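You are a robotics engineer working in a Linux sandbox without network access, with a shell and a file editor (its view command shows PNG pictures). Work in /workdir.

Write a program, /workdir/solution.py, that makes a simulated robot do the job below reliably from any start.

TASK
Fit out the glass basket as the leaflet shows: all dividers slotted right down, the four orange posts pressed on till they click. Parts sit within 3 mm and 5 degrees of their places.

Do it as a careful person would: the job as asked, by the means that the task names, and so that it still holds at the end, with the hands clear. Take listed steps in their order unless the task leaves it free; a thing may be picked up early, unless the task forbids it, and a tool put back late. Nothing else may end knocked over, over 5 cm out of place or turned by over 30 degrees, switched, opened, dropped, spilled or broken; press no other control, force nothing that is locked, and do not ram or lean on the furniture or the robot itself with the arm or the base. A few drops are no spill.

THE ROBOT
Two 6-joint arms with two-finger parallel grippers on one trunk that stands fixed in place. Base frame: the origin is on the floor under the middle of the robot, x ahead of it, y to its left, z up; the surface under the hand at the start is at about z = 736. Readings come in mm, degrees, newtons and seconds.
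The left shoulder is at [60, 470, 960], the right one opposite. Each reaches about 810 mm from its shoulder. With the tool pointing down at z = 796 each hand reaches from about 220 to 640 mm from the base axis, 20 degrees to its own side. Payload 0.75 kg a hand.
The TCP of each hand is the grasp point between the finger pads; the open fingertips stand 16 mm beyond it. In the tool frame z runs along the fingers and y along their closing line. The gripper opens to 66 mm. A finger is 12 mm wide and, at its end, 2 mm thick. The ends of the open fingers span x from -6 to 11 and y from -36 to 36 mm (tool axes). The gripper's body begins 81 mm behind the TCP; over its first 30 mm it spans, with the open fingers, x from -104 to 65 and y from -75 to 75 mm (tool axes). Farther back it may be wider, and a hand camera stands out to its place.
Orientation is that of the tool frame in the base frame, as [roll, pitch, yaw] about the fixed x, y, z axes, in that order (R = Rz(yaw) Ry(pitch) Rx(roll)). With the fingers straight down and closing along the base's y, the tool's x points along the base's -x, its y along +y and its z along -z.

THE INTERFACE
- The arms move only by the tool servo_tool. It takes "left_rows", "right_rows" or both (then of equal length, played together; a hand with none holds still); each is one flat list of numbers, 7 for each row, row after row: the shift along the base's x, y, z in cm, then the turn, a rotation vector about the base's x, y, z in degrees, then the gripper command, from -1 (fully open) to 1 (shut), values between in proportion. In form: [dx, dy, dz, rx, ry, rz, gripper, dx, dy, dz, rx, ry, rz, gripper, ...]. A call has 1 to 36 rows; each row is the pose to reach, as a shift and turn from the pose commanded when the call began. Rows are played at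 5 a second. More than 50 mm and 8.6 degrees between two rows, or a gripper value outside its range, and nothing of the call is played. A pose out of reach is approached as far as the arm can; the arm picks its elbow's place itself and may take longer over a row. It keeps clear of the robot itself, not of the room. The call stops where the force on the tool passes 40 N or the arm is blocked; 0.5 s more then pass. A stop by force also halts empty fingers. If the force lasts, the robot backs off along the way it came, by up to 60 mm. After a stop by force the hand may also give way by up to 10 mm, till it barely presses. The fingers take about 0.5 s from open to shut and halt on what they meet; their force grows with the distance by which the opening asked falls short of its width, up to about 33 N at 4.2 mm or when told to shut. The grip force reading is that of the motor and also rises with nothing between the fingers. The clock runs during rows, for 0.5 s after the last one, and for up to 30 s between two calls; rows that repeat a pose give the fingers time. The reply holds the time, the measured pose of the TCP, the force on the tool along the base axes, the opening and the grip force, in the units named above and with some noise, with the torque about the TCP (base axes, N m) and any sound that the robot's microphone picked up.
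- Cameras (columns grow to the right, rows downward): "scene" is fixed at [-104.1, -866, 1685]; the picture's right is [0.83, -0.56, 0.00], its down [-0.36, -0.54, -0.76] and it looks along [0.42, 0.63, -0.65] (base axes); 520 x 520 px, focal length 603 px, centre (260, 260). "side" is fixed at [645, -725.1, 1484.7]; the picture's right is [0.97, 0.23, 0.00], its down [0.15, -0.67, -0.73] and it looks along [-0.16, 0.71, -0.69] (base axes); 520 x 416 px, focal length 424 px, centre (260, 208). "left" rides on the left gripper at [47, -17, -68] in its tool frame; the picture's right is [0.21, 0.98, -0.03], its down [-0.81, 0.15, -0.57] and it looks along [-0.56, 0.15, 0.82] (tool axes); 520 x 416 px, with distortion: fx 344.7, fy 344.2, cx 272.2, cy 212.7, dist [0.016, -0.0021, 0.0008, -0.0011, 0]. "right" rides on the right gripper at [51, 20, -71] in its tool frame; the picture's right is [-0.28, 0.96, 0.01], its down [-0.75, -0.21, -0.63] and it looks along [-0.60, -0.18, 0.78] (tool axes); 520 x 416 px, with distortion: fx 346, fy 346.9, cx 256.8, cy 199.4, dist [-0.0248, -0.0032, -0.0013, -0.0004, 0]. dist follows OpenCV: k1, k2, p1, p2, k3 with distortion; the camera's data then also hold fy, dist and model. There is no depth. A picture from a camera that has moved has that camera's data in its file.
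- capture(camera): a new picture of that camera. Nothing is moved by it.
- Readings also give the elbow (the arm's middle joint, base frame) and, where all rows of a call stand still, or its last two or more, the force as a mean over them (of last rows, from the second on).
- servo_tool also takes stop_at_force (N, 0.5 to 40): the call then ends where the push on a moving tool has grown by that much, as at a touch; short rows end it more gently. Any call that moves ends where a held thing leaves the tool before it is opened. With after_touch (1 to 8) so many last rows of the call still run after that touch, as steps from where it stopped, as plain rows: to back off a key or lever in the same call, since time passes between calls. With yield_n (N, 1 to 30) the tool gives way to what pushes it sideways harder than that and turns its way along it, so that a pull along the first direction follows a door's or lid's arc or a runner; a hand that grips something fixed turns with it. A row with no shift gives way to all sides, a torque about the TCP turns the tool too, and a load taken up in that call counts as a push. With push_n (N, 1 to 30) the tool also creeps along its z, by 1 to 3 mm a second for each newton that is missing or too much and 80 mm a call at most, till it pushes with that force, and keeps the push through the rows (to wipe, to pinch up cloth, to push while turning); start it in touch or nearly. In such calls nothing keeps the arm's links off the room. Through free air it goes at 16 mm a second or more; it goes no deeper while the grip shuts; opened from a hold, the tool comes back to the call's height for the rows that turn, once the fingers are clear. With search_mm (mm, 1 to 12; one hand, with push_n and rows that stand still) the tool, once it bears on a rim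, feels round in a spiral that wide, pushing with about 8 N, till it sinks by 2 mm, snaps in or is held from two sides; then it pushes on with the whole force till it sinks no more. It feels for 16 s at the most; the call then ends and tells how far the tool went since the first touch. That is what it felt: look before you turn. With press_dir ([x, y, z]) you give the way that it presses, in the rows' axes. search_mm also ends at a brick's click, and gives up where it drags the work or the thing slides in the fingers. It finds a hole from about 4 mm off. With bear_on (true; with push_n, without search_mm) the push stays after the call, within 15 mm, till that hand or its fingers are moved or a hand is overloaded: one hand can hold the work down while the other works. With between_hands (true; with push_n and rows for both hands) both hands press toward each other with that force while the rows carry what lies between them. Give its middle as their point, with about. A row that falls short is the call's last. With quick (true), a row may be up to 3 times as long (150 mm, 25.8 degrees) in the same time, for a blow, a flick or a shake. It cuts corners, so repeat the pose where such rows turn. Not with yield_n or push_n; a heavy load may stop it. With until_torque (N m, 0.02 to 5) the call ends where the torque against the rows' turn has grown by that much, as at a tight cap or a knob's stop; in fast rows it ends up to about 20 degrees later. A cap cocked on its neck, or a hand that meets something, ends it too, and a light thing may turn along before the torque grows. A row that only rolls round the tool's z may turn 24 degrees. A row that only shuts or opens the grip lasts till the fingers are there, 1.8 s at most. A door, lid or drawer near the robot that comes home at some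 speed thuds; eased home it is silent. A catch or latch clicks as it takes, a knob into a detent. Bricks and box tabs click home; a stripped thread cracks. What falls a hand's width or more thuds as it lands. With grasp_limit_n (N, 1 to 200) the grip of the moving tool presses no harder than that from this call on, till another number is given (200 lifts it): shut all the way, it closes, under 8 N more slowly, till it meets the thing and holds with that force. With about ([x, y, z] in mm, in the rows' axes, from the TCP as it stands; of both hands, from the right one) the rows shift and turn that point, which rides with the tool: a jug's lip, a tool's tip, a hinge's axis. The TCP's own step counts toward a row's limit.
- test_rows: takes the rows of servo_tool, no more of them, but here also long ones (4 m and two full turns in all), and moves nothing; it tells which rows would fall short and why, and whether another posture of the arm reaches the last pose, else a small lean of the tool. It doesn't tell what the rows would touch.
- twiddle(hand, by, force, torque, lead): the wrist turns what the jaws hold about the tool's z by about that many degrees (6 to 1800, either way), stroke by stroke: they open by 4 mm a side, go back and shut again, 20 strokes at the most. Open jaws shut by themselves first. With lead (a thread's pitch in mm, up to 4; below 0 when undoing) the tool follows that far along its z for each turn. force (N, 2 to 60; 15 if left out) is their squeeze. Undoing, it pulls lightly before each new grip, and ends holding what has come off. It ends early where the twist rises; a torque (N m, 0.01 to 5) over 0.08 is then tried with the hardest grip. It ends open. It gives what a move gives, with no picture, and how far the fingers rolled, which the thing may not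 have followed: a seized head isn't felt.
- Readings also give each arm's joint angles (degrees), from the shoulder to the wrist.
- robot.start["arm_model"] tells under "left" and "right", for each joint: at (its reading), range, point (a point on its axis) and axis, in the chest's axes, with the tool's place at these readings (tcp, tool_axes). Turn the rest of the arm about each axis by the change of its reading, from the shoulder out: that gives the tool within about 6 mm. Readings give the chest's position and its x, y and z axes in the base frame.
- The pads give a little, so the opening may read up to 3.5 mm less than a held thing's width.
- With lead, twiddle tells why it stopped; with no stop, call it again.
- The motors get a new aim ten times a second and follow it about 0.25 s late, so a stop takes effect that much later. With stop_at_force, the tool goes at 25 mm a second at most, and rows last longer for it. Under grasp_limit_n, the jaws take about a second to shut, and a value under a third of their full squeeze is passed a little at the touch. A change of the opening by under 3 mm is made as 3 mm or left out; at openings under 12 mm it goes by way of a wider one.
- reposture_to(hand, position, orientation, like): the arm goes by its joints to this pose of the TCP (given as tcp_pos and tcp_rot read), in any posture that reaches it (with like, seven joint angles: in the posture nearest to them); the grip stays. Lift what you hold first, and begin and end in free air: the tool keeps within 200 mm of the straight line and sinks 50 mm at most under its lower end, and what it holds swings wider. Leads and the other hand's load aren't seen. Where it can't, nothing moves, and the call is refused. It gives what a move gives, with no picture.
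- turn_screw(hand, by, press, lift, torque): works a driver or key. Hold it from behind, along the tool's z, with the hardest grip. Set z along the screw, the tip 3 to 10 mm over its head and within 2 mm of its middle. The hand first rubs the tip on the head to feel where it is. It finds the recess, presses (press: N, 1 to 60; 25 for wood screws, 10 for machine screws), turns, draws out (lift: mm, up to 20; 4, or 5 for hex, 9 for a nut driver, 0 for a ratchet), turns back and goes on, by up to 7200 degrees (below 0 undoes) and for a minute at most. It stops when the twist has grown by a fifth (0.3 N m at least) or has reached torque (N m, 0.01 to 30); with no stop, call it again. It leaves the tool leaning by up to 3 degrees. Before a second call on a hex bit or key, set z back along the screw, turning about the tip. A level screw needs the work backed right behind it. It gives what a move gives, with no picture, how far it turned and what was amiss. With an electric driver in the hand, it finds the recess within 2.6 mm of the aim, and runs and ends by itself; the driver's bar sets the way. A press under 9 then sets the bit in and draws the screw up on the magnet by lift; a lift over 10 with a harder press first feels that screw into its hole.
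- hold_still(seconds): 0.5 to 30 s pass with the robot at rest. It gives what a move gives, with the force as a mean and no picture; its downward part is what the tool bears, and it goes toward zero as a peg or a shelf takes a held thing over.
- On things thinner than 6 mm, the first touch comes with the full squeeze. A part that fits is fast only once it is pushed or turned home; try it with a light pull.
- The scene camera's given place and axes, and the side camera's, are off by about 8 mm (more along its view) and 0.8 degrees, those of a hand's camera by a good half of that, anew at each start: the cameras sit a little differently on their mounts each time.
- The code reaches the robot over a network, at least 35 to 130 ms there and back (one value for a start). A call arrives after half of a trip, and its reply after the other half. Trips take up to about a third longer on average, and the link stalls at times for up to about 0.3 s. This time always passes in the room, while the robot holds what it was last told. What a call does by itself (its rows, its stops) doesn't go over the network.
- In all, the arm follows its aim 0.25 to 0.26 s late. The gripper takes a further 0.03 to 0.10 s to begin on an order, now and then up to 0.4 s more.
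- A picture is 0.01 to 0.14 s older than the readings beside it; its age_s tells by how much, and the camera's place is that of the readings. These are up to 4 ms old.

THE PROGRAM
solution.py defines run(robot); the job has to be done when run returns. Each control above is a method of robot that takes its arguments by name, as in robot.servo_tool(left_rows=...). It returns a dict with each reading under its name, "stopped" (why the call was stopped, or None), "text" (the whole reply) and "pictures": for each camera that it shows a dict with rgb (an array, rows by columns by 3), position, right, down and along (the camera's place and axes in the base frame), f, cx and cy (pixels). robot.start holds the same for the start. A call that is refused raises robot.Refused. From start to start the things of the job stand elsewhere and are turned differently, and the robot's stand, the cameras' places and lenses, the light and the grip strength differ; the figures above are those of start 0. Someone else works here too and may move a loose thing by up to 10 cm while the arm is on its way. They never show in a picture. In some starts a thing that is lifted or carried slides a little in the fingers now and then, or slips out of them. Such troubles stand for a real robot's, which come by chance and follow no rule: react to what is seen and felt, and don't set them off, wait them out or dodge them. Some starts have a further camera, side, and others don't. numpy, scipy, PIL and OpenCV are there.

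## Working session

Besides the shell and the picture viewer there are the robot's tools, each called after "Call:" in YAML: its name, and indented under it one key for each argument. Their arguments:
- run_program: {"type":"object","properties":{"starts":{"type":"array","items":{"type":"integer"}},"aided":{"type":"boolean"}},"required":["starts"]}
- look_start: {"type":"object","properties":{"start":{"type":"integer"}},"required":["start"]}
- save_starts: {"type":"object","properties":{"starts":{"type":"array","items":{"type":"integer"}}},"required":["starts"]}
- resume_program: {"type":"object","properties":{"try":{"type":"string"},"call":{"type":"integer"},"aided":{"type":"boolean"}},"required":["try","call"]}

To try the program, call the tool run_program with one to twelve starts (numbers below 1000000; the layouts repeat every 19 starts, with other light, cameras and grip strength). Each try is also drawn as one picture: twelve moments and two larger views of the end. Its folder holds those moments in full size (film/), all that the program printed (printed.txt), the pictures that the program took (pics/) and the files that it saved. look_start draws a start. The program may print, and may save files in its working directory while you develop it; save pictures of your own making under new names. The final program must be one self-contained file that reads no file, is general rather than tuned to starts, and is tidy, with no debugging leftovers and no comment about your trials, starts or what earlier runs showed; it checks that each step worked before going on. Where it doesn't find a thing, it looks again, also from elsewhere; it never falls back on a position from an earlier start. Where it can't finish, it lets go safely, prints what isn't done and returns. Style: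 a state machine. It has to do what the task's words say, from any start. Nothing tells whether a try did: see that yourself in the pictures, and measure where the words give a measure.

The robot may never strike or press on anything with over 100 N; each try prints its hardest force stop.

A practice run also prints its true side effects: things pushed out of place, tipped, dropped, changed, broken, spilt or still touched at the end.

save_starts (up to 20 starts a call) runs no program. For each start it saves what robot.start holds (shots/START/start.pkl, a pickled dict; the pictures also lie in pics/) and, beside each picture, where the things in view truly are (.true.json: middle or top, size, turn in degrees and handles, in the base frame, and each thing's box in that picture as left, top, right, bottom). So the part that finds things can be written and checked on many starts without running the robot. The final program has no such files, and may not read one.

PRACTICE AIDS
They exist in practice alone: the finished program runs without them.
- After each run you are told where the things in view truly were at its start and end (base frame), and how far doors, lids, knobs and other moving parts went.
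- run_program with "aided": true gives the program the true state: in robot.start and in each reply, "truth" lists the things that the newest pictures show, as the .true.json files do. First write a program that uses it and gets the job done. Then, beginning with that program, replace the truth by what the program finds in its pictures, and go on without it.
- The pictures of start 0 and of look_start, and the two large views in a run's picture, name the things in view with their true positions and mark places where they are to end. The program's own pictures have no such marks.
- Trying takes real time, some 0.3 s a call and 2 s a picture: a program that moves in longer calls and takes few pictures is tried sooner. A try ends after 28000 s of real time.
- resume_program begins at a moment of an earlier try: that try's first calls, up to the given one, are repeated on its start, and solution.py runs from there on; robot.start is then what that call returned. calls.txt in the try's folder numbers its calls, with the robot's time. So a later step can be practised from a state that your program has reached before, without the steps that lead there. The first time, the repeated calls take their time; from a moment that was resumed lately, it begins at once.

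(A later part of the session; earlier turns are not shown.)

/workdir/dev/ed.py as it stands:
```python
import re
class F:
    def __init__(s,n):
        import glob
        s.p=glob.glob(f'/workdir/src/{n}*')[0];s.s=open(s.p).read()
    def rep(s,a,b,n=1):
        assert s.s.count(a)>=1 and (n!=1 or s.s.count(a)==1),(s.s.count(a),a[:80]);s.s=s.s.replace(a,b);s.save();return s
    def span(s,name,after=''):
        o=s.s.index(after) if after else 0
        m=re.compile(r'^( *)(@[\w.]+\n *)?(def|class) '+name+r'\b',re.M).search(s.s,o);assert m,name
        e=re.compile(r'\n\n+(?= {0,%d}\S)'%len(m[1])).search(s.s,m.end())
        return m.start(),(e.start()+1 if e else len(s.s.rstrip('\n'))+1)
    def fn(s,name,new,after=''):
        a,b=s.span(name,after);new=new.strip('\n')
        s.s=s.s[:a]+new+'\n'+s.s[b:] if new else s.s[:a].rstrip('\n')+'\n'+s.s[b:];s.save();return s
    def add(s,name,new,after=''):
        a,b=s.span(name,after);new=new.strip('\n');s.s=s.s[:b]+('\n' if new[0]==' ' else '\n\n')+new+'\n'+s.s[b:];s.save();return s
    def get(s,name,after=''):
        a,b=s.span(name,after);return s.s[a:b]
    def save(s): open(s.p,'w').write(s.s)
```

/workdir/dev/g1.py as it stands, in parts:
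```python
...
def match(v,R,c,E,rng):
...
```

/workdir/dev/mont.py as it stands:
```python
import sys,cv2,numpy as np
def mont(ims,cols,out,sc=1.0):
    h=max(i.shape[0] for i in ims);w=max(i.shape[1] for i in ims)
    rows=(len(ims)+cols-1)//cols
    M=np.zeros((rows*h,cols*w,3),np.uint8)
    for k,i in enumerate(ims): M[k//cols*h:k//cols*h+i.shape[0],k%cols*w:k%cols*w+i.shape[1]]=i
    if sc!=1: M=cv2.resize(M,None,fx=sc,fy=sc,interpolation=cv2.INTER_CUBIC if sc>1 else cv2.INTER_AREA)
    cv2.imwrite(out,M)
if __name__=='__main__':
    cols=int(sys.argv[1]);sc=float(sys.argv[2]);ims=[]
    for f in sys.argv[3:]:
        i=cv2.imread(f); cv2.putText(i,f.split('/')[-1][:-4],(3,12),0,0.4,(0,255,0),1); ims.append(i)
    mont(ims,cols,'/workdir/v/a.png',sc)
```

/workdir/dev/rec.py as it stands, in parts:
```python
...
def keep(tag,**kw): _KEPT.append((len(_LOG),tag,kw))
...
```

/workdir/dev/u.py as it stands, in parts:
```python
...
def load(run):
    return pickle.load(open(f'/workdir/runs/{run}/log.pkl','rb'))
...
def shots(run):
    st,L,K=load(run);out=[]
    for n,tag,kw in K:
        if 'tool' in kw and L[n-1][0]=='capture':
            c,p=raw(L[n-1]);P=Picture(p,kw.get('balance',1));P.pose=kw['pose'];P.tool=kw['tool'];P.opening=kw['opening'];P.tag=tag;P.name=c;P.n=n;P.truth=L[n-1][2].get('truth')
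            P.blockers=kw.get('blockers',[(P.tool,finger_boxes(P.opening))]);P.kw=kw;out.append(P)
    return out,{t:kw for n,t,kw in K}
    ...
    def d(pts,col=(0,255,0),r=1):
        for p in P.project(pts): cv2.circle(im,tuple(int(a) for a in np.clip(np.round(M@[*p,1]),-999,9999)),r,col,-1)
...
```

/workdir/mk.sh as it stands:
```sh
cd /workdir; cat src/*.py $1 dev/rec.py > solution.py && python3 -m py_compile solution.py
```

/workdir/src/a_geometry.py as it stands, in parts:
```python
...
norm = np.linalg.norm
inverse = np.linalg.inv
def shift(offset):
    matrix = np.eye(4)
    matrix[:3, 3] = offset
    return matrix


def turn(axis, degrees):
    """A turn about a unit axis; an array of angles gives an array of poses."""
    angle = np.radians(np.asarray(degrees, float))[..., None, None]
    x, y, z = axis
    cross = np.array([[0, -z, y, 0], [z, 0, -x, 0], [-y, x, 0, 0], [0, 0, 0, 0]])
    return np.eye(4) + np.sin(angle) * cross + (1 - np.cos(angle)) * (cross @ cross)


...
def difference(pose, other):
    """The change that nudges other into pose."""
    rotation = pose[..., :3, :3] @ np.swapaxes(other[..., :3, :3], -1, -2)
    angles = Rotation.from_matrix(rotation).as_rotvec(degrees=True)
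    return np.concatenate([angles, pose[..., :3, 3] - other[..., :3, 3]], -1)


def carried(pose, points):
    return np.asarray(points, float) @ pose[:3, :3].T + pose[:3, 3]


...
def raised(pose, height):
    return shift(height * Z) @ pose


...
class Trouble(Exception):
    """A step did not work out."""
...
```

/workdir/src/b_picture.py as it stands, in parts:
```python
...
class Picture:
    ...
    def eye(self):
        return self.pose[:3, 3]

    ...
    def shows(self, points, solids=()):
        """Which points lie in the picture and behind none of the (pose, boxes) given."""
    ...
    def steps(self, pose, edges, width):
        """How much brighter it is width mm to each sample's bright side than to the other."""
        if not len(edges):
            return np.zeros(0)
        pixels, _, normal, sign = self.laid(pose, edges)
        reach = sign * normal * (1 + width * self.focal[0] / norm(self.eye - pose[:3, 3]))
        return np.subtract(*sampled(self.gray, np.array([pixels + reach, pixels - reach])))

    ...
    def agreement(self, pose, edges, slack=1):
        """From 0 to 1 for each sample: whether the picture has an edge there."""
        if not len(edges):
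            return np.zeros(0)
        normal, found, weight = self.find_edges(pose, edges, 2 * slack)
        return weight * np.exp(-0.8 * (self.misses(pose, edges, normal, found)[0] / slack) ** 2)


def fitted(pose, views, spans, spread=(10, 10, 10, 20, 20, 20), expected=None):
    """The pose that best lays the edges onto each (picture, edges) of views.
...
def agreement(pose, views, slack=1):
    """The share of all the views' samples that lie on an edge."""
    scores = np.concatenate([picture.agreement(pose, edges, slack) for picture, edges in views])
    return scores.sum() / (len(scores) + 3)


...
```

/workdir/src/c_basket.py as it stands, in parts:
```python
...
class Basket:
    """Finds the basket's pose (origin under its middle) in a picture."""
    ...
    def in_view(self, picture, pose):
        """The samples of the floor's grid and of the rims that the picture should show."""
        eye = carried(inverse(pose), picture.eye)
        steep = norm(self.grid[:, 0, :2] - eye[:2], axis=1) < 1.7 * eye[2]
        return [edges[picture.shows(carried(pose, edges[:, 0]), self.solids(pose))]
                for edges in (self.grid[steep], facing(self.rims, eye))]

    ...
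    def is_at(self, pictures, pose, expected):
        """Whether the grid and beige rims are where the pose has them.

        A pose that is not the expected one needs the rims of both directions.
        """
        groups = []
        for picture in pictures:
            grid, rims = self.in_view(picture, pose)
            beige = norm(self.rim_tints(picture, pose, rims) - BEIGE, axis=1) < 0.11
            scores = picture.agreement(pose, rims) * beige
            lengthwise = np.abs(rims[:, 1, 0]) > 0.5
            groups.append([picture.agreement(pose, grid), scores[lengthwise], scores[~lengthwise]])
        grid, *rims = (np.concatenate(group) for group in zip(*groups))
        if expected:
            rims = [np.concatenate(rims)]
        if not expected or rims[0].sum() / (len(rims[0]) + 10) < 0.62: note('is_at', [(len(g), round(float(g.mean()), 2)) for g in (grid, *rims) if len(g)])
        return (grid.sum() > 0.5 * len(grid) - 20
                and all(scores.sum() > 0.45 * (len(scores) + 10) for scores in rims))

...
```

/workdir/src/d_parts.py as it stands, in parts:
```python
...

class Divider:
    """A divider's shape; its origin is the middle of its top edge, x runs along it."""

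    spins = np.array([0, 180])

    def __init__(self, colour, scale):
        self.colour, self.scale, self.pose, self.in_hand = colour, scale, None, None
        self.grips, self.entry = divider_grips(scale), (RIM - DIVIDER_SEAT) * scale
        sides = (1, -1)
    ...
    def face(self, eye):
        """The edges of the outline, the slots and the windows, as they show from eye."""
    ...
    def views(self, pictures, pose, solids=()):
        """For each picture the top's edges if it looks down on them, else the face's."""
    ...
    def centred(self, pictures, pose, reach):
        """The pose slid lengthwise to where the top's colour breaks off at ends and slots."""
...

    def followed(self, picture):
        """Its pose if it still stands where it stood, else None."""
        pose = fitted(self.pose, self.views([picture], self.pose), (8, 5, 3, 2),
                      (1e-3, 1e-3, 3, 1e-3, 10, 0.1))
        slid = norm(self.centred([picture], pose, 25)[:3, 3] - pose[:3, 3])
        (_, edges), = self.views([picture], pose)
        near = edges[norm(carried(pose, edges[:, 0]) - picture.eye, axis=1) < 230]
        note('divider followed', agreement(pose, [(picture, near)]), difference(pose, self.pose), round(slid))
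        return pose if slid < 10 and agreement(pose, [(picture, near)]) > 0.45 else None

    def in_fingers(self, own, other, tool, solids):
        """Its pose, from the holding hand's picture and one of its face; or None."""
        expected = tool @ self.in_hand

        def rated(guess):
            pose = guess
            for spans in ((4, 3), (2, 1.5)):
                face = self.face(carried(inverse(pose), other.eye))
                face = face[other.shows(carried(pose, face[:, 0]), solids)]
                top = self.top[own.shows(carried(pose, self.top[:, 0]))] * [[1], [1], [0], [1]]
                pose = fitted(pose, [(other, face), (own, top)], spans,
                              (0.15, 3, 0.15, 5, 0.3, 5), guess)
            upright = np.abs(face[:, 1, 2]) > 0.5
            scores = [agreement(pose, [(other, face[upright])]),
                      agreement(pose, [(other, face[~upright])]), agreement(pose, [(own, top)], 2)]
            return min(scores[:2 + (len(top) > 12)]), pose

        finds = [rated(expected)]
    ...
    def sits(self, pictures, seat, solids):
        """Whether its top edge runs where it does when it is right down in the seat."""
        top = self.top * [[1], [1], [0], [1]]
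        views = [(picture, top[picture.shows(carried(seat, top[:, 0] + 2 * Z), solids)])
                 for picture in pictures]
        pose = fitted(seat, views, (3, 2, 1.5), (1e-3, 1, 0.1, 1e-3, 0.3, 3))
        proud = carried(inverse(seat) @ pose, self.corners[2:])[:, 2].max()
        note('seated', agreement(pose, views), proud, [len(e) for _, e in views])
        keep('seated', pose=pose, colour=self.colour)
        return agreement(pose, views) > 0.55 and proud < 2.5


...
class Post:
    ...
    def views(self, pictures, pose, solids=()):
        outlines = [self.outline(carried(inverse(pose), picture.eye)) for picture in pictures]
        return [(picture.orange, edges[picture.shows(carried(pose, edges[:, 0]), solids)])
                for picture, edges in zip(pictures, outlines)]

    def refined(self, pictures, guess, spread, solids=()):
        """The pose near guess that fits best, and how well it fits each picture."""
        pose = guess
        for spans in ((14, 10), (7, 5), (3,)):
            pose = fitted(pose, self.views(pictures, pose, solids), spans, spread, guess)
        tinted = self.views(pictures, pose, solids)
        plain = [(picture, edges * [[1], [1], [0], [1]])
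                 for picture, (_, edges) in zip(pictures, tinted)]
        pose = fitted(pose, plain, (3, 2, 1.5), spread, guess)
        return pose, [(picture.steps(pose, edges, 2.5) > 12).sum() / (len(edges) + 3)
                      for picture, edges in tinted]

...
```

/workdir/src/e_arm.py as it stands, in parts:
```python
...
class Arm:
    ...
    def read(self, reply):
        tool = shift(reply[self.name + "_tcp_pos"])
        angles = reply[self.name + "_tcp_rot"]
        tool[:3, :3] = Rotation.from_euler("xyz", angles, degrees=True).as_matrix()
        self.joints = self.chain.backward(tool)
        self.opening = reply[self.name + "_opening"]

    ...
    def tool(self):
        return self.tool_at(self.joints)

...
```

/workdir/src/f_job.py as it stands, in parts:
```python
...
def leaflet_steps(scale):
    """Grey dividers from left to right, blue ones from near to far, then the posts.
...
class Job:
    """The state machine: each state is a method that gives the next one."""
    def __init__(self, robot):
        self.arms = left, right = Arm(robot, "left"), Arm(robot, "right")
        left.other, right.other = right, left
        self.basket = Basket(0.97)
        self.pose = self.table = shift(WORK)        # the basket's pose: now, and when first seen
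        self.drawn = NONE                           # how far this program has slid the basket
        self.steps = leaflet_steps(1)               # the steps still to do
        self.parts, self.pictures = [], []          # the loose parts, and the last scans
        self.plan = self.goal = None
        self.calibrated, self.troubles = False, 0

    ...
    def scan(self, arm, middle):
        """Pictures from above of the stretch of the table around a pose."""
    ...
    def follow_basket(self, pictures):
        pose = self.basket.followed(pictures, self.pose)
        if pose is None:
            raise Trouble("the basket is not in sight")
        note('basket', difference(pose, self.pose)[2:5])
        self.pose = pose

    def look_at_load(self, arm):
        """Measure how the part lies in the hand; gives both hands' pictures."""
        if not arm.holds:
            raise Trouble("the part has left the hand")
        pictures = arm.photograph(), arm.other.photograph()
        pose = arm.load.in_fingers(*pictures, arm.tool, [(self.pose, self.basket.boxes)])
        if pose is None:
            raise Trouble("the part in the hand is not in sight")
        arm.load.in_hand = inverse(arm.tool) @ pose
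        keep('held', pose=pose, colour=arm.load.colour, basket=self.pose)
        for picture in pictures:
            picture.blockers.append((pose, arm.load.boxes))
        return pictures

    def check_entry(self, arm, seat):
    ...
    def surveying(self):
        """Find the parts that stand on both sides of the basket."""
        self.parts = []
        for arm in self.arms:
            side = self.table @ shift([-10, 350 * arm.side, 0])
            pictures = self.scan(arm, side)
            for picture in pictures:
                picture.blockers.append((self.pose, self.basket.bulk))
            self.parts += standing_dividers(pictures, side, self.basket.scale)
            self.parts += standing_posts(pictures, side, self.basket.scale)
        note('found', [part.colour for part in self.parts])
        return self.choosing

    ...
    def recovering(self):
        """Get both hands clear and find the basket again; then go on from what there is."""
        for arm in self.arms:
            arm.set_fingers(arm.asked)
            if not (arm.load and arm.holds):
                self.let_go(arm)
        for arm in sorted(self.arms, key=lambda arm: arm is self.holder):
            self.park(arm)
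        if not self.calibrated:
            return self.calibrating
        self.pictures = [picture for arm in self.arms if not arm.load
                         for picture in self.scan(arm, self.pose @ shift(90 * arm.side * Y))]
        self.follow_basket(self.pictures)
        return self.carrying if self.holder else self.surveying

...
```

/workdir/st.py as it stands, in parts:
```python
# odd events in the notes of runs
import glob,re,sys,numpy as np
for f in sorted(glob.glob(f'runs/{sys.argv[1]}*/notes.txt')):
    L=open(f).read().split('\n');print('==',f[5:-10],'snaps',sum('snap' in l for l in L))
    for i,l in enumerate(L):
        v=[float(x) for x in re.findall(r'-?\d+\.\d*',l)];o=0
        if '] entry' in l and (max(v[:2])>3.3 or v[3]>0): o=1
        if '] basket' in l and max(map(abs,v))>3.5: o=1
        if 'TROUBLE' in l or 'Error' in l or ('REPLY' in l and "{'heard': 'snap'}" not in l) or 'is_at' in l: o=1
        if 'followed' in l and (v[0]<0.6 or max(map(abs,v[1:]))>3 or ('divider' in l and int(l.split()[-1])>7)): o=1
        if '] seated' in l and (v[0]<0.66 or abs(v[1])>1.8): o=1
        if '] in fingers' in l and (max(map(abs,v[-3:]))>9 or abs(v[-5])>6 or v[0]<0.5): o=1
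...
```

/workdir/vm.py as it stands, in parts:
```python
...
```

Call:
run_program:
  starts: [24,28,34,36]

```text
start 24: the program ran to its end; ended at 729 s after 436 calls; force stops 0; side effects: none; picture: runs/012_start24/film.png
truly, at the start (base frame, mm): beige glass basket middle [432.0, 110.0, 783.0], turned -163.0 degrees; grey divider middle [361.0, 484.0, 775.0], turned -159.0 degrees; blue divider middle [486.0, -155.0, 775.0], turned -164.0 degrees; grey divider middle [370.0, 452.0, 775.0], turned -161.0 degrees; blue divider middle [500.0, -204.0, 775.0], turned -164.0 degrees; grey divider middle [386.0, 404.0, 775.0], turned -161.0 degrees; blue divider middle [522.0, -264.0, 775.0], turned -168.0 degrees; grey divider middle [403.0, 357.0, 775.0], turned -161.0 degrees; blue divider middle [528.0, -300.0, 775.0], turned -172.0 degrees; orange stacking post middle [268.0, 390.0, 769.0], turned 39.0 degrees; orange stacking post middle [395.0, -260.0, 769.0], turned 32.0 degrees; orange stacking post middle [488.0, 467.0, 769.0], turned -69.0 degrees; orange stacking post middle [590.0, -203.0, 769.0], turned 41.0 degrees; black drain tray middle [378.0, 428.0, 755.0], turned -71.0 degrees; black drain tray middle [507.0, -228.0, 755.0], turned -74.0 degrees; leaflet middle [788.0, 237.0, 873.0], turned -84.0 degrees
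truly, at the end (base frame, mm): beige glass basket middle [433.0, 110.0, 783.0], turned -163.0 degrees; grey divider middle [405.0, 200.0, 779.0], turned -163.0 degrees; blue divider middle [403.0, 102.0, 779.0], turned -73.0 degrees; grey divider middle [423.0, 140.0, 779.0], turned -163.0 degrees; blue divider middle [343.0, 84.0, 779.0], turned -73.0 degrees; grey divider middle [442.0, 81.0, 779.0], turned -163.0 degrees; blue divider middle [463.0, 120.0, 779.0], turned -73.0 degrees; grey divider middle [460.0, 21.0, 779.0], turned -163.0 degrees; blue divider middle [434.0, 112.0, 810.0], turned -74.0 degrees; orange stacking post middle [269.0, 389.0, 769.0], turned 39.0 degrees; orange stacking post middle [395.0, -261.0, 769.0], turned 32.0 degrees; orange stacking post middle [488.0, 465.0, 769.0], turned -69.0 degrees; orange stacking post middle [590.0, -204.0, 769.0], turned 41.0 degrees; black drain tray middle [379.0, 426.0, 755.0], turned -71.0 degrees; black drain tray middle [507.0, -228.0, 755.0], turned -74.0 degrees; new white cartridge middle [628.0, -374.0, 780.0], turned -77.0 degrees
checking: the basket is not in sight
slotting: the basket is not in sight
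slotting: the basket is not in sight
slotting: the basket is not in sight
slotting: the basket is not in sight
slotting: the basket is not in sight
slotting: the basket is not in sight
Not done: blue divider 3 from the front
Not done: blue divider 4 from the front
Not done: far left post
Not done: far right post
Not done: near left post
Not done: near right post

start 28: the program ran to its end; ended at 886 s after 501 calls; force stops 0; side effects: none; picture: runs/012_start28/film.png
truly, at the start (base frame, mm): beige glass basket middle [419.0, 140.0, 775.0], turned -82.0 degrees; grey divider middle [380.0, 539.0, 766.0], turned -179.0 degrees; blue divider middle [507.0, -118.0, 766.0], turned 178.0 degrees; grey divider middle [381.0, 487.0, 766.0], turned -179.0 degrees; blue divider middle [505.0, -170.0, 766.0], turned 178.0 degrees; grey divider middle [382.0, 436.0, 766.0], turned -179.0 degrees; blue divider middle [504.0, -221.0, 766.0], turned 178.0 degrees; grey divider middle [383.0, 385.0, 766.0], turned -179.0 degrees; blue divider middle [502.0, -272.0, 766.0], turned 178.0 degrees; orange stacking post middle [262.0, 459.0, 761.0], turned -11.0 degrees; orange stacking post middle [376.0, -190.0, 761.0], turned 74.0 degrees; orange stacking post middle [500.0, 464.0, 761.0], turned 60.0 degrees; orange stacking post middle [623.0, -199.0, 761.0], turned -74.0 degrees; black drain tray middle [381.0, 462.0, 746.0], turned -89.0 degrees; black drain tray middle [505.0, -195.0, 746.0], turned -92.0 degrees
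truly, at the end (base frame, mm): beige glass basket middle [420.0, 140.0, 775.0], turned -83.0 degrees; grey divider middle [408.0, 235.0, 770.0], turned -173.0 degrees; blue divider middle [389.0, 136.0, 770.0], turned -83.0 degrees; grey divider middle [416.0, 172.0, 770.0], turned -173.0 degrees; blue divider middle [515.0, 152.0, 770.0], turned -83.0 degrees; grey divider middle [424.0, 108.0, 770.0], turned -173.0 degrees; blue divider middle [325.0, 128.0, 770.0], turned -83.0 degrees; grey divider middle [432.0, 45.0, 770.0], turned -173.0 degrees; blue divider middle [452.0, 145.0, 770.0], turned -83.0 degrees; orange stacking post middle [262.0, 459.0, 761.0], turned -11.0 degrees; orange stacking post middle [376.0, -191.0, 761.0], turned 74.0 degrees; orange stacking post middle [500.0, 464.0, 761.0], turned 60.0 degrees; orange stacking post middle [623.0, -200.0, 761.0], turned -73.0 degrees; black drain tray middle [381.0, 461.0, 746.0], turned -89.0 degrees; black drain tray middle [505.0, -196.0, 746.0], turned -92.0 degrees; new white cartridge middle [589.0, -400.0, 771.0], turned -82.0 degrees
checking: the basket is not in sight
choosing: no part is in reach for the blue divider 4 from the front
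choosing: no part is in reach for the blue divider 4 from the front
choosing: no part is in reach for the blue divider 4 from the front
choosing: no part is in reach for the blue divider 4 from the front
choosing: no part is in reach for the blue divider 4 from the front
choosing: no part is in reach for the blue divider 4 from the front
Not done: blue divider 4 from the front
Not done: far left post
Not done: far right post
Not done: near left post
Not done: near right post

start 34: the program ran to its end; ended at 781 s after 475 calls; force stops 0; side effects: none; picture: runs/012_start34/film.png
truly, at the start (base frame, mm): beige glass basket middle [477.0, 148.0, 780.0], turned -80.0 degrees; grey divider middle [371.0, 530.0, 772.0], turned -178.0 degrees; blue divider middle [512.0, -128.0, 772.0], turned -164.0 degrees; grey divider middle [381.0, 477.0, 772.0], turned -170.0 degrees; blue divider middle [535.0, -196.0, 772.0], turned -166.0 degrees; grey divider middle [390.0, 425.0, 772.0], turned -170.0 degrees; blue divider middle [548.0, -248.0, 772.0], turned -166.0 degrees; grey divider middle [401.0, 359.0, 772.0], turned -169.0 degrees; blue divider middle [564.0, -316.0, 772.0], turned -170.0 degrees; orange stacking post middle [264.0, 428.0, 766.0], turned 106.0 degrees; orange stacking post middle [421.0, -253.0, 766.0], turned 144.0 degrees; orange stacking post middle [493.0, 470.0, 766.0], turned -28.0 degrees; orange stacking post middle [662.0, -191.0, 766.0], turned 34.0 degrees; black drain tray middle [541.0, -222.0, 750.0], turned -76.0 degrees; black drain tray middle [385.0, 451.0, 750.0], turned -80.0 degrees
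truly, at the end (base frame, mm): beige glass basket middle [478.0, 148.0, 780.0], turned -80.0 degrees; grey divider middle [461.0, 246.0, 776.0], turned -170.0 degrees; blue divider middle [380.0, 131.0, 776.0], turned -80.0 degrees; grey divider middle [472.0, 180.0, 776.0], turned -170.0 degrees; blue divider middle [445.0, 141.0, 776.0], turned -80.0 degrees; grey divider middle [483.0, 115.0, 776.0], turned -170.0 degrees; blue divider middle [511.0, 153.0, 776.0], turned -80.0 degrees; grey divider middle [495.0, 49.0, 776.0], turned -170.0 degrees; blue divider middle [543.0, 160.0, 809.0], turned -81.0 degrees; orange stacking post middle [263.0, 428.0, 766.0], turned 106.0 degrees; orange stacking post middle [421.0, -253.0, 766.0], turned 144.0 degrees; orange stacking post middle [493.0, 470.0, 766.0], turned -28.0 degrees; orange stacking post middle [662.0, -191.0, 766.0], turned 34.0 degrees; black drain tray middle [385.0, 451.0, 750.0], turned -79.0 degrees; black drain tray middle [541.0, -222.0, 750.0], turned -76.0 degrees; new white cartridge middle [687.0, -347.0, 775.0], turned -77.0 degrees
picking: the part is no longer where it was
checking: the basket is not in sight
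slotting: the basket is not in sight
slotting: the basket is not in sight
slotting: the basket is not in sight
slotting: the basket is not in sight
slotting: the basket is not in sight
slotting: the basket is not in sight
Not done: blue divider 3 from the front
Not done: blue divider 4 from the front
Not done: far left post
Not done: far right post
Not done: near left post
Not done: near right post

start 36: the program ran to its end; ended at 845 s after 509 calls; force stops 0; side effects: none; picture: runs/012_start36/film.png
truly, at the start (base frame, mm): beige glass basket middle [452.0, -24.0, 785.0], turned -85.0 degrees; grey divider middle [459.0, 433.0, 777.0], turned -171.0 degrees; blue divider middle [486.0, -285.0, 777.0], turned -167.0 degrees; grey divider middle [465.0, 408.0, 777.0], turned -171.0 degrees; blue divider middle [492.0, -336.0, 777.0], turned -171.0 degrees; grey divider middle [472.0, 344.0, 777.0], turned -171.0 degrees; blue divider middle [506.0, -399.0, 777.0], turned -171.0 degrees; grey divider middle [480.0, 293.0, 777.0], turned 19.0 degrees; blue divider middle [514.0, -449.0, 777.0], turned -171.0 degrees; orange stacking post middle [346.0, 358.0, 771.0], turned 27.0 degrees; orange stacking post middle [386.0, -391.0, 771.0], turned -25.0 degrees; orange stacking post middle [584.0, 387.0, 771.0], turned 95.0 degrees; orange stacking post middle [618.0, -356.0, 771.0], turned -148.0 degrees; black drain tray middle [502.0, -374.0, 756.0], turned -81.0 degrees
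truly, at the end (base frame, mm): beige glass basket middle [454.0, -23.0, 785.0], turned -85.0 degrees; grey divider middle [445.0, 71.0, 781.0], turned -175.0 degrees; blue divider middle [548.0, -14.0, 781.0], turned -85.0 degrees; grey divider middle [451.0, 8.0, 781.0], turned -175.0 degrees; blue divider middle [360.0, -32.0, 781.0], turned -85.0 degrees; grey divider middle [457.0, -54.0, 781.0], turned -175.0 degrees; blue divider middle [423.0, -26.0, 781.0], turned -85.0 degrees; grey divider middle [462.0, -117.0, 781.0], turned -175.0 degrees; blue divider middle [486.0, -20.0, 781.0], turned -85.0 degrees; orange stacking post middle [346.0, 358.0, 771.0], turned 27.0 degrees; orange stacking post middle [386.0, -392.0, 771.0], turned -25.0 degrees; orange stacking post middle [584.0, 387.0, 771.0], turned 95.0 degrees; orange stacking post middle [618.0, -356.0, 771.0], turned -148.0 degrees; black drain tray middle [468.0, 369.0, 756.0], turned -81.0 degrees; black drain tray middle [502.0, -374.0, 756.0], turned -81.0 degrees; new white cartridge middle [599.0, -511.0, 782.0], turned -86.0 degrees
checking: the basket is not in sight
choosing: no part is in reach for the blue divider 4 from the front
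choosing: no part is in reach for the blue divider 4 from the front
choosing: no part is in reach for the blue divider 4 from the front
choosing: no part is in reach for the blue divider 4 from the front
choosing: no part is in reach for the blue divider 4 from the front
choosing: no part is in reach for the blue divider 4 from the front
Not done: blue divider 4 from the front
Not done: far left post
Not done: far right post
Not done: near left post
Not done: near right post
```

```bash
cd /workdir && python3 st.py 012
```

```text
== 012_start24 snaps 0Traceback (most recent call last):
  File "/workdir/st.py", line 16, in <module>
    if '] carry strain' in l and 0.97<v[0]<1.08: o=1
                                      ~^^^
IndexError: list index out of range
```

```bash
cd /workdir && sed -i "s/if '\] carry strain' in l and 0.97/if '] carry strain' in l and v and 0.97/" st.py && python3 st.py 012 | awk '/^==/{n=0} {n++; if(n<7) print}'
```

```text
== 012_start24 snaps 0
   [258] is_at [(98, 0.06), (105, 0.75), (307, 0.0)]
   [258] is_at [(69, 0.13), (393, 0.6), (389, 0.05)]
   [258] is_at [(75, 0.12), (100, 0.18), (307, 0.0)]
   [258] is_at [(89, 0.05), (107, 0.16), (298, 0.0)]
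   [258] is_at [(66, 0.2), (95, 0.0), (270, 0.0)]
== 012_start28 snaps 0
   [271] is_at [(214, 0.15), (108, 0.8), (312, 0.01)]
   [271] is_at [(172, 0.11), (111, 0.0), (289, 0.01)]
   [271] is_at [(201, 0.07), (258, 0.01), (310, 0.77)]
   [271] is_at [(232, 0.27), (219, 0.01), (297, 0.77)]
   [271] is_at [(40, 0.16), (16, 0.0), (259, 0.0)]
== 012_start34 snaps 0
   [189] divider followed 0.41 [ 0. 0. 0.94 -0.34 1.29 0. ] 0
   [189] TROUBLE picking the part is no longer where it was 
   [228] found ['orange', 'orange', 'blue', 'blue', 'blue', 'orange', 'orange']
   [304] is_at [(381, 0.2), (339, 0.02), (255, 0.66)]
   [304] is_at [(355, 0.31), (315, 0.86), (209, 0.15)]
== 012_start36 snaps 0
   [125] in fingers 0.41 5 [-0.13 0.65 -0.02 1.42 -0.51 -0.22]
   [163] in fingers 0.43 5 [ 0.09 -0.67 -0.18 -0.48 -0.33 1.18]
   [168] in fingers 0.36 5 [ 0.05 -0.07 -0.03 0.23 -0.07 0.06]
   [279] is_at [(204, 0.1), (259, 0.0), (307, 0.77)]
   [279] is_at [(115, 0.17), (112, 0.78), (311, 0.0)]
```

```bash
cd /workdir && python3 vm.py s0.8 012/24:257,258 012/34:189 012/36:124,125,162,163,167,168 012/28:270,271; python3 - <<'E'
exec(open('dev/u.py').read())
S,K=shots('012_start24');st,L,KK=load('012_start24');k=K['basket']['scale'];B=Basket(k);steps=leaflet_steps(k)
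pose=[kw['basket'] for n,t,kw in KK if t=='held' and n<258][-1];P=[p for p in S if p.n in(257,258)]
for n in (6,7):
    B.contents=[(s.seat,s.part.boxes) for s in steps[:n]]
    for p in P:
        g,r=B.in_view(p,pose);print(n,len(g),p.agreement(pose,g).sum(),len(r),p.agreement(pose,r).sum())
E
```

```text
6 64 43.24022571261708 187 147.687395462467
6 323 123.48173040332428 364 323.6736192811218
7 61 43.098188768014964 187 147.687395462467
7 97 91.45582874183938 364 323.6736192811218
```

View /workdir/v/a.png

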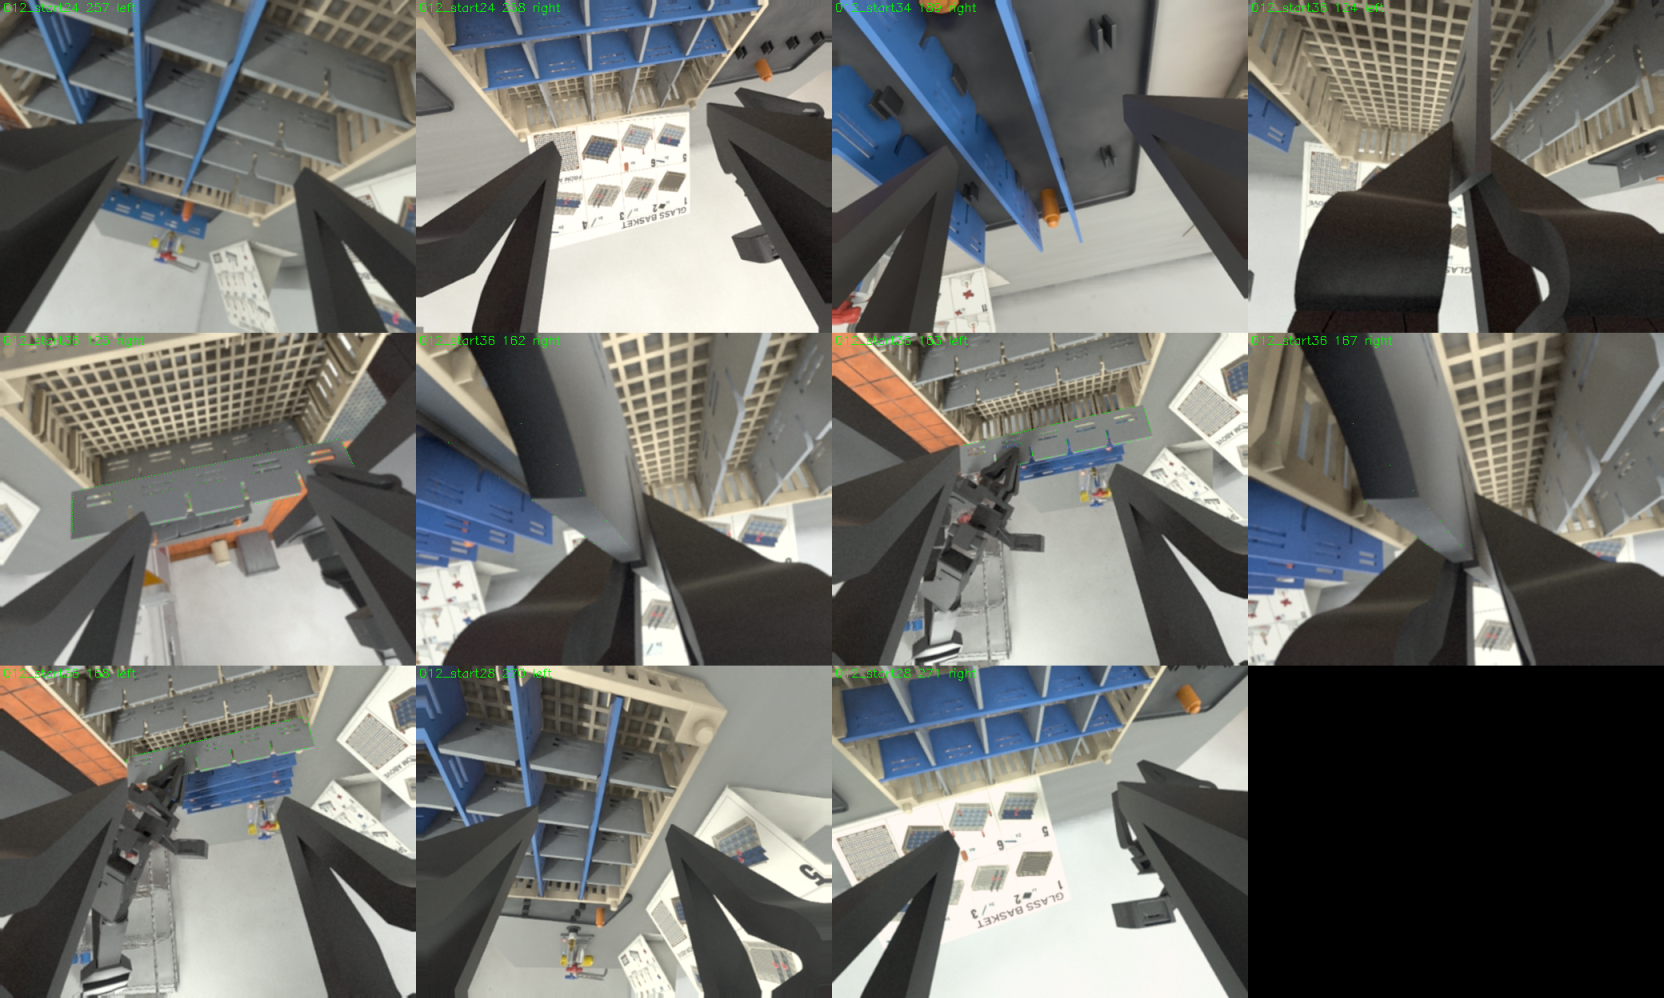

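```bash
cd /workdir && python3 -c "
import cv2;print(cv2.__version__,cv2.createLineSegmentDetector())" && cat > t12.py <<'E'
exec(open('dev/u.py').read())
import re
note=lambda *a:0
V={};rng=np.random.default_rng(0)
def dist(P,pose,e): return norm(carried(pose,e[:,0])-P.eye,axis=1)
sp=(1e-3,1e-3,3,1e-3,10,0.1)
def m0(d,P,g): return fitted(g,d.views([P],g),(8,5,3,2),sp)
def m1(d,P,g): return fitted(g,d.views([P],g),(8,5,3,2),(1e-3,1e-3,0.02,1e-3,10,0.1))
def m2(d,P,g):
    (_,e),=d.views([P],g);e=e[dist(P,g,e)<230]
    return fitted(g,[(P,e)],(10,7,5,3,2),sp)
def m3(d,P,g):
    (_,e),=d.views([P],g);e=e[dist(P,g,e)<230]
    return max((fitted(g@shift(y*Y),[(P,e)],(4,3,2),sp) for y in (0,1.5,-1.5,3,-3)),key=lambda p:agreement(p,[(P,e)]))
def m4(d,P,g):
    (_,e),=d.views([P],g);e=e[dist(P,g,e)<230]
    g=max((g@shift(y*Y) for y in np.arange(-4,4.1,.4)),key=lambda p:agreement(p,[(P,e)],1.5))
    return fitted(g,[(P,e)],(3,2),sp)
for f in sorted(glob.glob('runs/01[12]*/notes.txt')):
    run=f[5:-10];S,K=shots(run);k=K['basket']['scale'];S={P.n:P for P in S}
    for l in open(f):
        v=[float(x) for x in re.findall(r'-?\d+\.\d*',l)]
        if '====' in l: col=l.split()[2]
        if '] plan' in l: pos=v[-3:]
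        if 'divider followed' in l:
            P=S[int(l[1:l.index(']')])];d=Divider(col,k)
            yaw=[float(x.split()[-2]) for x in open(f) if re.match(r'\[\d+\] divider (grey|blue)',x) and norm(np.array([float(y) for y in re.findall(r'-?\d+\.\d*',x)][1:4])-pos)<.1][0]
            p0=shift(pos)@turn(Z,yaw)
            for m in (m0,m1,m2,m3,m4):
                r=[]
                for off in (0,rng.normal()*1.5,-14,14):
                    pose=m(d,P,p0@shift(off*Y));(_,e),=d.views([P],pose)
                    r.append(agreement(pose,[(P,e[dist(P,pose,e)<230])]))
                    if off==0: df=np.abs(difference(inverse(p0)@pose,np.eye(4))[[2,4]])
                V.setdefault(m.__name__,[]).append([*r,*df])
for m,R in V.items():
    R=np.array(R);print(m,np.percentile(R[:,:2],[0,2,10,50]),np.percentile(R[:,2:4],[90,98,100]),np.percentile(R[:,4],[50,95,100]),np.percentile(R[:,5],[50,95,100]))
E
python3 t12.py
```

```text
4.12.0 < cv2.LineSegmentDetector 0x7f1fb8558c10>
m0 [0.24 0.61 0.75 0.88] [0.12 0.48 0.48] [0.04 0.12 0.94] [0.19 0.77 1.72]
m1 [0.42 0.62 0.75 0.88] [0.13 0.32 0.48] [0.   0.01 0.02] [0.2  0.64 1.7 ]
m2 [0.44 0.63 0.78 0.88] [0.22 0.48 0.48] [0.03 0.12 0.23] [0.19 0.73 1.7 ]
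m3 [0.44 0.63 0.77 0.89] [0.22 0.48 0.48] [0.03 0.12 0.23] [0.19 0.73 1.7 ]
m4 [0.6  0.63 0.78 0.89] [0.16 0.35 0.48] [0.03 0.12 0.23] [0.19 0.73 1.7 ]
```

```bash
cd /workdir && python3 - <<'E'
exec(open('dev/ed.py').read())
c=F('c')
c.rep("grid.sum() > 0.5 * len(grid) - 20","grid.sum() > (0.25 if expected else 0.45) * len(grid) - 20")
c.rep("if not expected or rims[0].sum() / (len(rims[0]) + 10) < 0.62: note('is_at', ","if not expected or rims[0].sum() / (len(rims[0]) + 10) < 0.62 or grid.sum() < 0.5 * len(grid) - 20: note('is_at', expected, ")
d=F('d')
d.fn('followed','''
    def followed(self, picture):
        """Its pose if it still stands where it stood, else None."""
        (_, edges), = self.views([picture], self.pose)
        near = norm(carried(self.pose, edges[:, 0]) - picture.eye, axis=1) < 230
        views = [(picture, edges[near])]
        pose = max((self.pose @ shift(y * Y) for y in np.arange(-6, 6, 0.4)),
                   key=lambda option: agreement(option, views, 1.5))
        pose = fitted(pose, views, (3, 2), (1e-3, 1e-3, 3, 1e-3, 10, 0.1))
        slid = norm(self.centred([picture], pose, 25)[:3, 3] - pose[:3, 3])
        note('divider followed', agreement(pose, views), difference(pose, self.pose), round(slid))
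        return pose if slid < 10 and agreement(pose, views) > 0.5 else None
''','class Divider')
d.rep('''                top = self.top[own.shows(carried(pose, self.top[:, 0]))] * [[1], [1], [0], [1]]
''','''                points = carried(pose, self.top[:, 0])
                top = unsigned(self.top[own.shows(points) & (norm(points - own.eye, axis=1) > 45)])
''')
d.rep('''            scores = [agreement(pose, [(other, face[upright])]),
                      agreement(pose, [(other, face[~upright])]), agreement(pose, [(own, top)], 2)]
            return min(scores[:2 + (len(top) > 12)]), pose
''','''            return min(agreement(pose, [(other, face[some])]) for some in (upright, ~upright)), pose
''')
d.rep("top = self.top * [[1], [1], [0], [1]]","top = unsigned(self.top)")
d.rep('''        plain = [(picture, edges * [[1], [1], [0], [1]])
                 for picture, (_, edges) in zip(pictures, tinted)]
''','''        plain = [(picture, unsigned(edges)) for picture, (_, edges) in zip(pictures, tinted)]
''')
b=F('b')
b.add('hidden','''
def unsigned(edges):
    return edges * [[1], [1], [0], [1]]
''')
f=F('f')
f.rep('''        pose = self.basket.followed(pictures, self.pose)
        if pose is None:''','''        pictures = [picture.behind([(self.seat, step.part.boxes) for step in self.steps[:1]])
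                    for picture in pictures]
        pose = self.basket.followed(pictures, self.pose)
        if pose is None:''')
f.rep('''        for picture in pictures:
            picture.blockers.append((pose, arm.load.boxes))
        return pictures
''','''        return [picture.behind([(pose, arm.load.boxes)]) for picture in pictures]
''')
f.rep('''            pictures = self.scan(arm, side)
            for picture in pictures:
                picture.blockers.append((self.pose, self.basket.bulk))
''','''            self.scans.append(self.scan(arm, side))
            pictures = [picture.behind([(self.pose, self.basket.bulk)]) for picture in self.scans[-1]]
''')
f.rep("self.parts, self.pictures = [], []          # the loose parts, and the last scans","self.parts, self.scans = [], []             # the loose parts; pictures of the table")
f.rep('''        self.pictures = [picture for arm in self.arms if not arm.load
                         for picture in self.scan(arm, self.pose @ shift(90 * arm.side * Y))]
        self.follow_basket(self.pictures)
''','''        self.scans = [self.scan(arm, self.pose @ shift(90 * arm.side * Y))
                      for arm in self.arms if not arm.load]
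        self.follow_basket(sum(self.scans, []))
''')
b.add('orange','''
    def behind(self, solids):
        """The same picture, with these (pose, boxes) in its way as well."""
        other = copy.copy(self)
        other.blockers = self.blockers + solids
        vars(other).pop("orange", None)
        return other
''')
E
cat > dev/drop1.py <<'E'

# ---- development: drop parts on purpose, look, and skip them ----
_rng=np.random.default_rng()
_send=Arm.send;_J={}
def _dropping(self,aims):
    J=_J['j']
    if self.load is not None and self.asked==0 and _J.get('left') is not None:
        if _J['left']>0: _J['left']-=1
        else:
            _J['left']=None;n=max(1,int(round(len(aims)*_J['share'])))
            _send(self,aims[:n]);a=self.asked;self.asked=min(66,self.opening+10);_send(self,[self.aim]*3)
            _send(self,[raised(self.aim,15),raised(self.aim,30)]);self.asked=a;_send(self,[self.aim]*3)
            note('DROPPED',self.load.colour,(self.tool@self.load.in_hand)[:3,3]-(30+J.pose[2,3])*Z)
            raise Trouble('dropped on purpose')
    _send(self,aims)
Arm.send=_dropping
_picking=Job.picking
def picking(self):
    _J['j']=self;k=_J['k']=_J.get('k',-1)+1
    _J['left'],_J['share']=[(0,_rng.uniform(.7,1)),(1,_rng.uniform(.1,1)),(2,_rng.uniform(.2,1)),(3,1)][_rng.integers(4)] if k%2 else (0,_rng.uniform(.6,1))
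    return _picking(self)
Job.picking=picking
_surveying=Job.surveying
def surveying(self):
    _surveying(self)
    keep('survey',parts=[(p.colour,p.pose) for p in self.parts],basket=self.pose,contents=list(self.basket.contents),colour=self.steps[0].part.colour,n=len(self.scans))
    if self.troubles:
        self.troubles=0;c=self.steps[0].part.colour
        if _J['k']%2: self.steps=[s for s in self.steps if s.part.colour!=c]
        else: self.steps.pop(0)
    return self.choosing
Job.surveying=surveying
E
sh mk.sh dev/drop1.py
```

```text
(no output)
```

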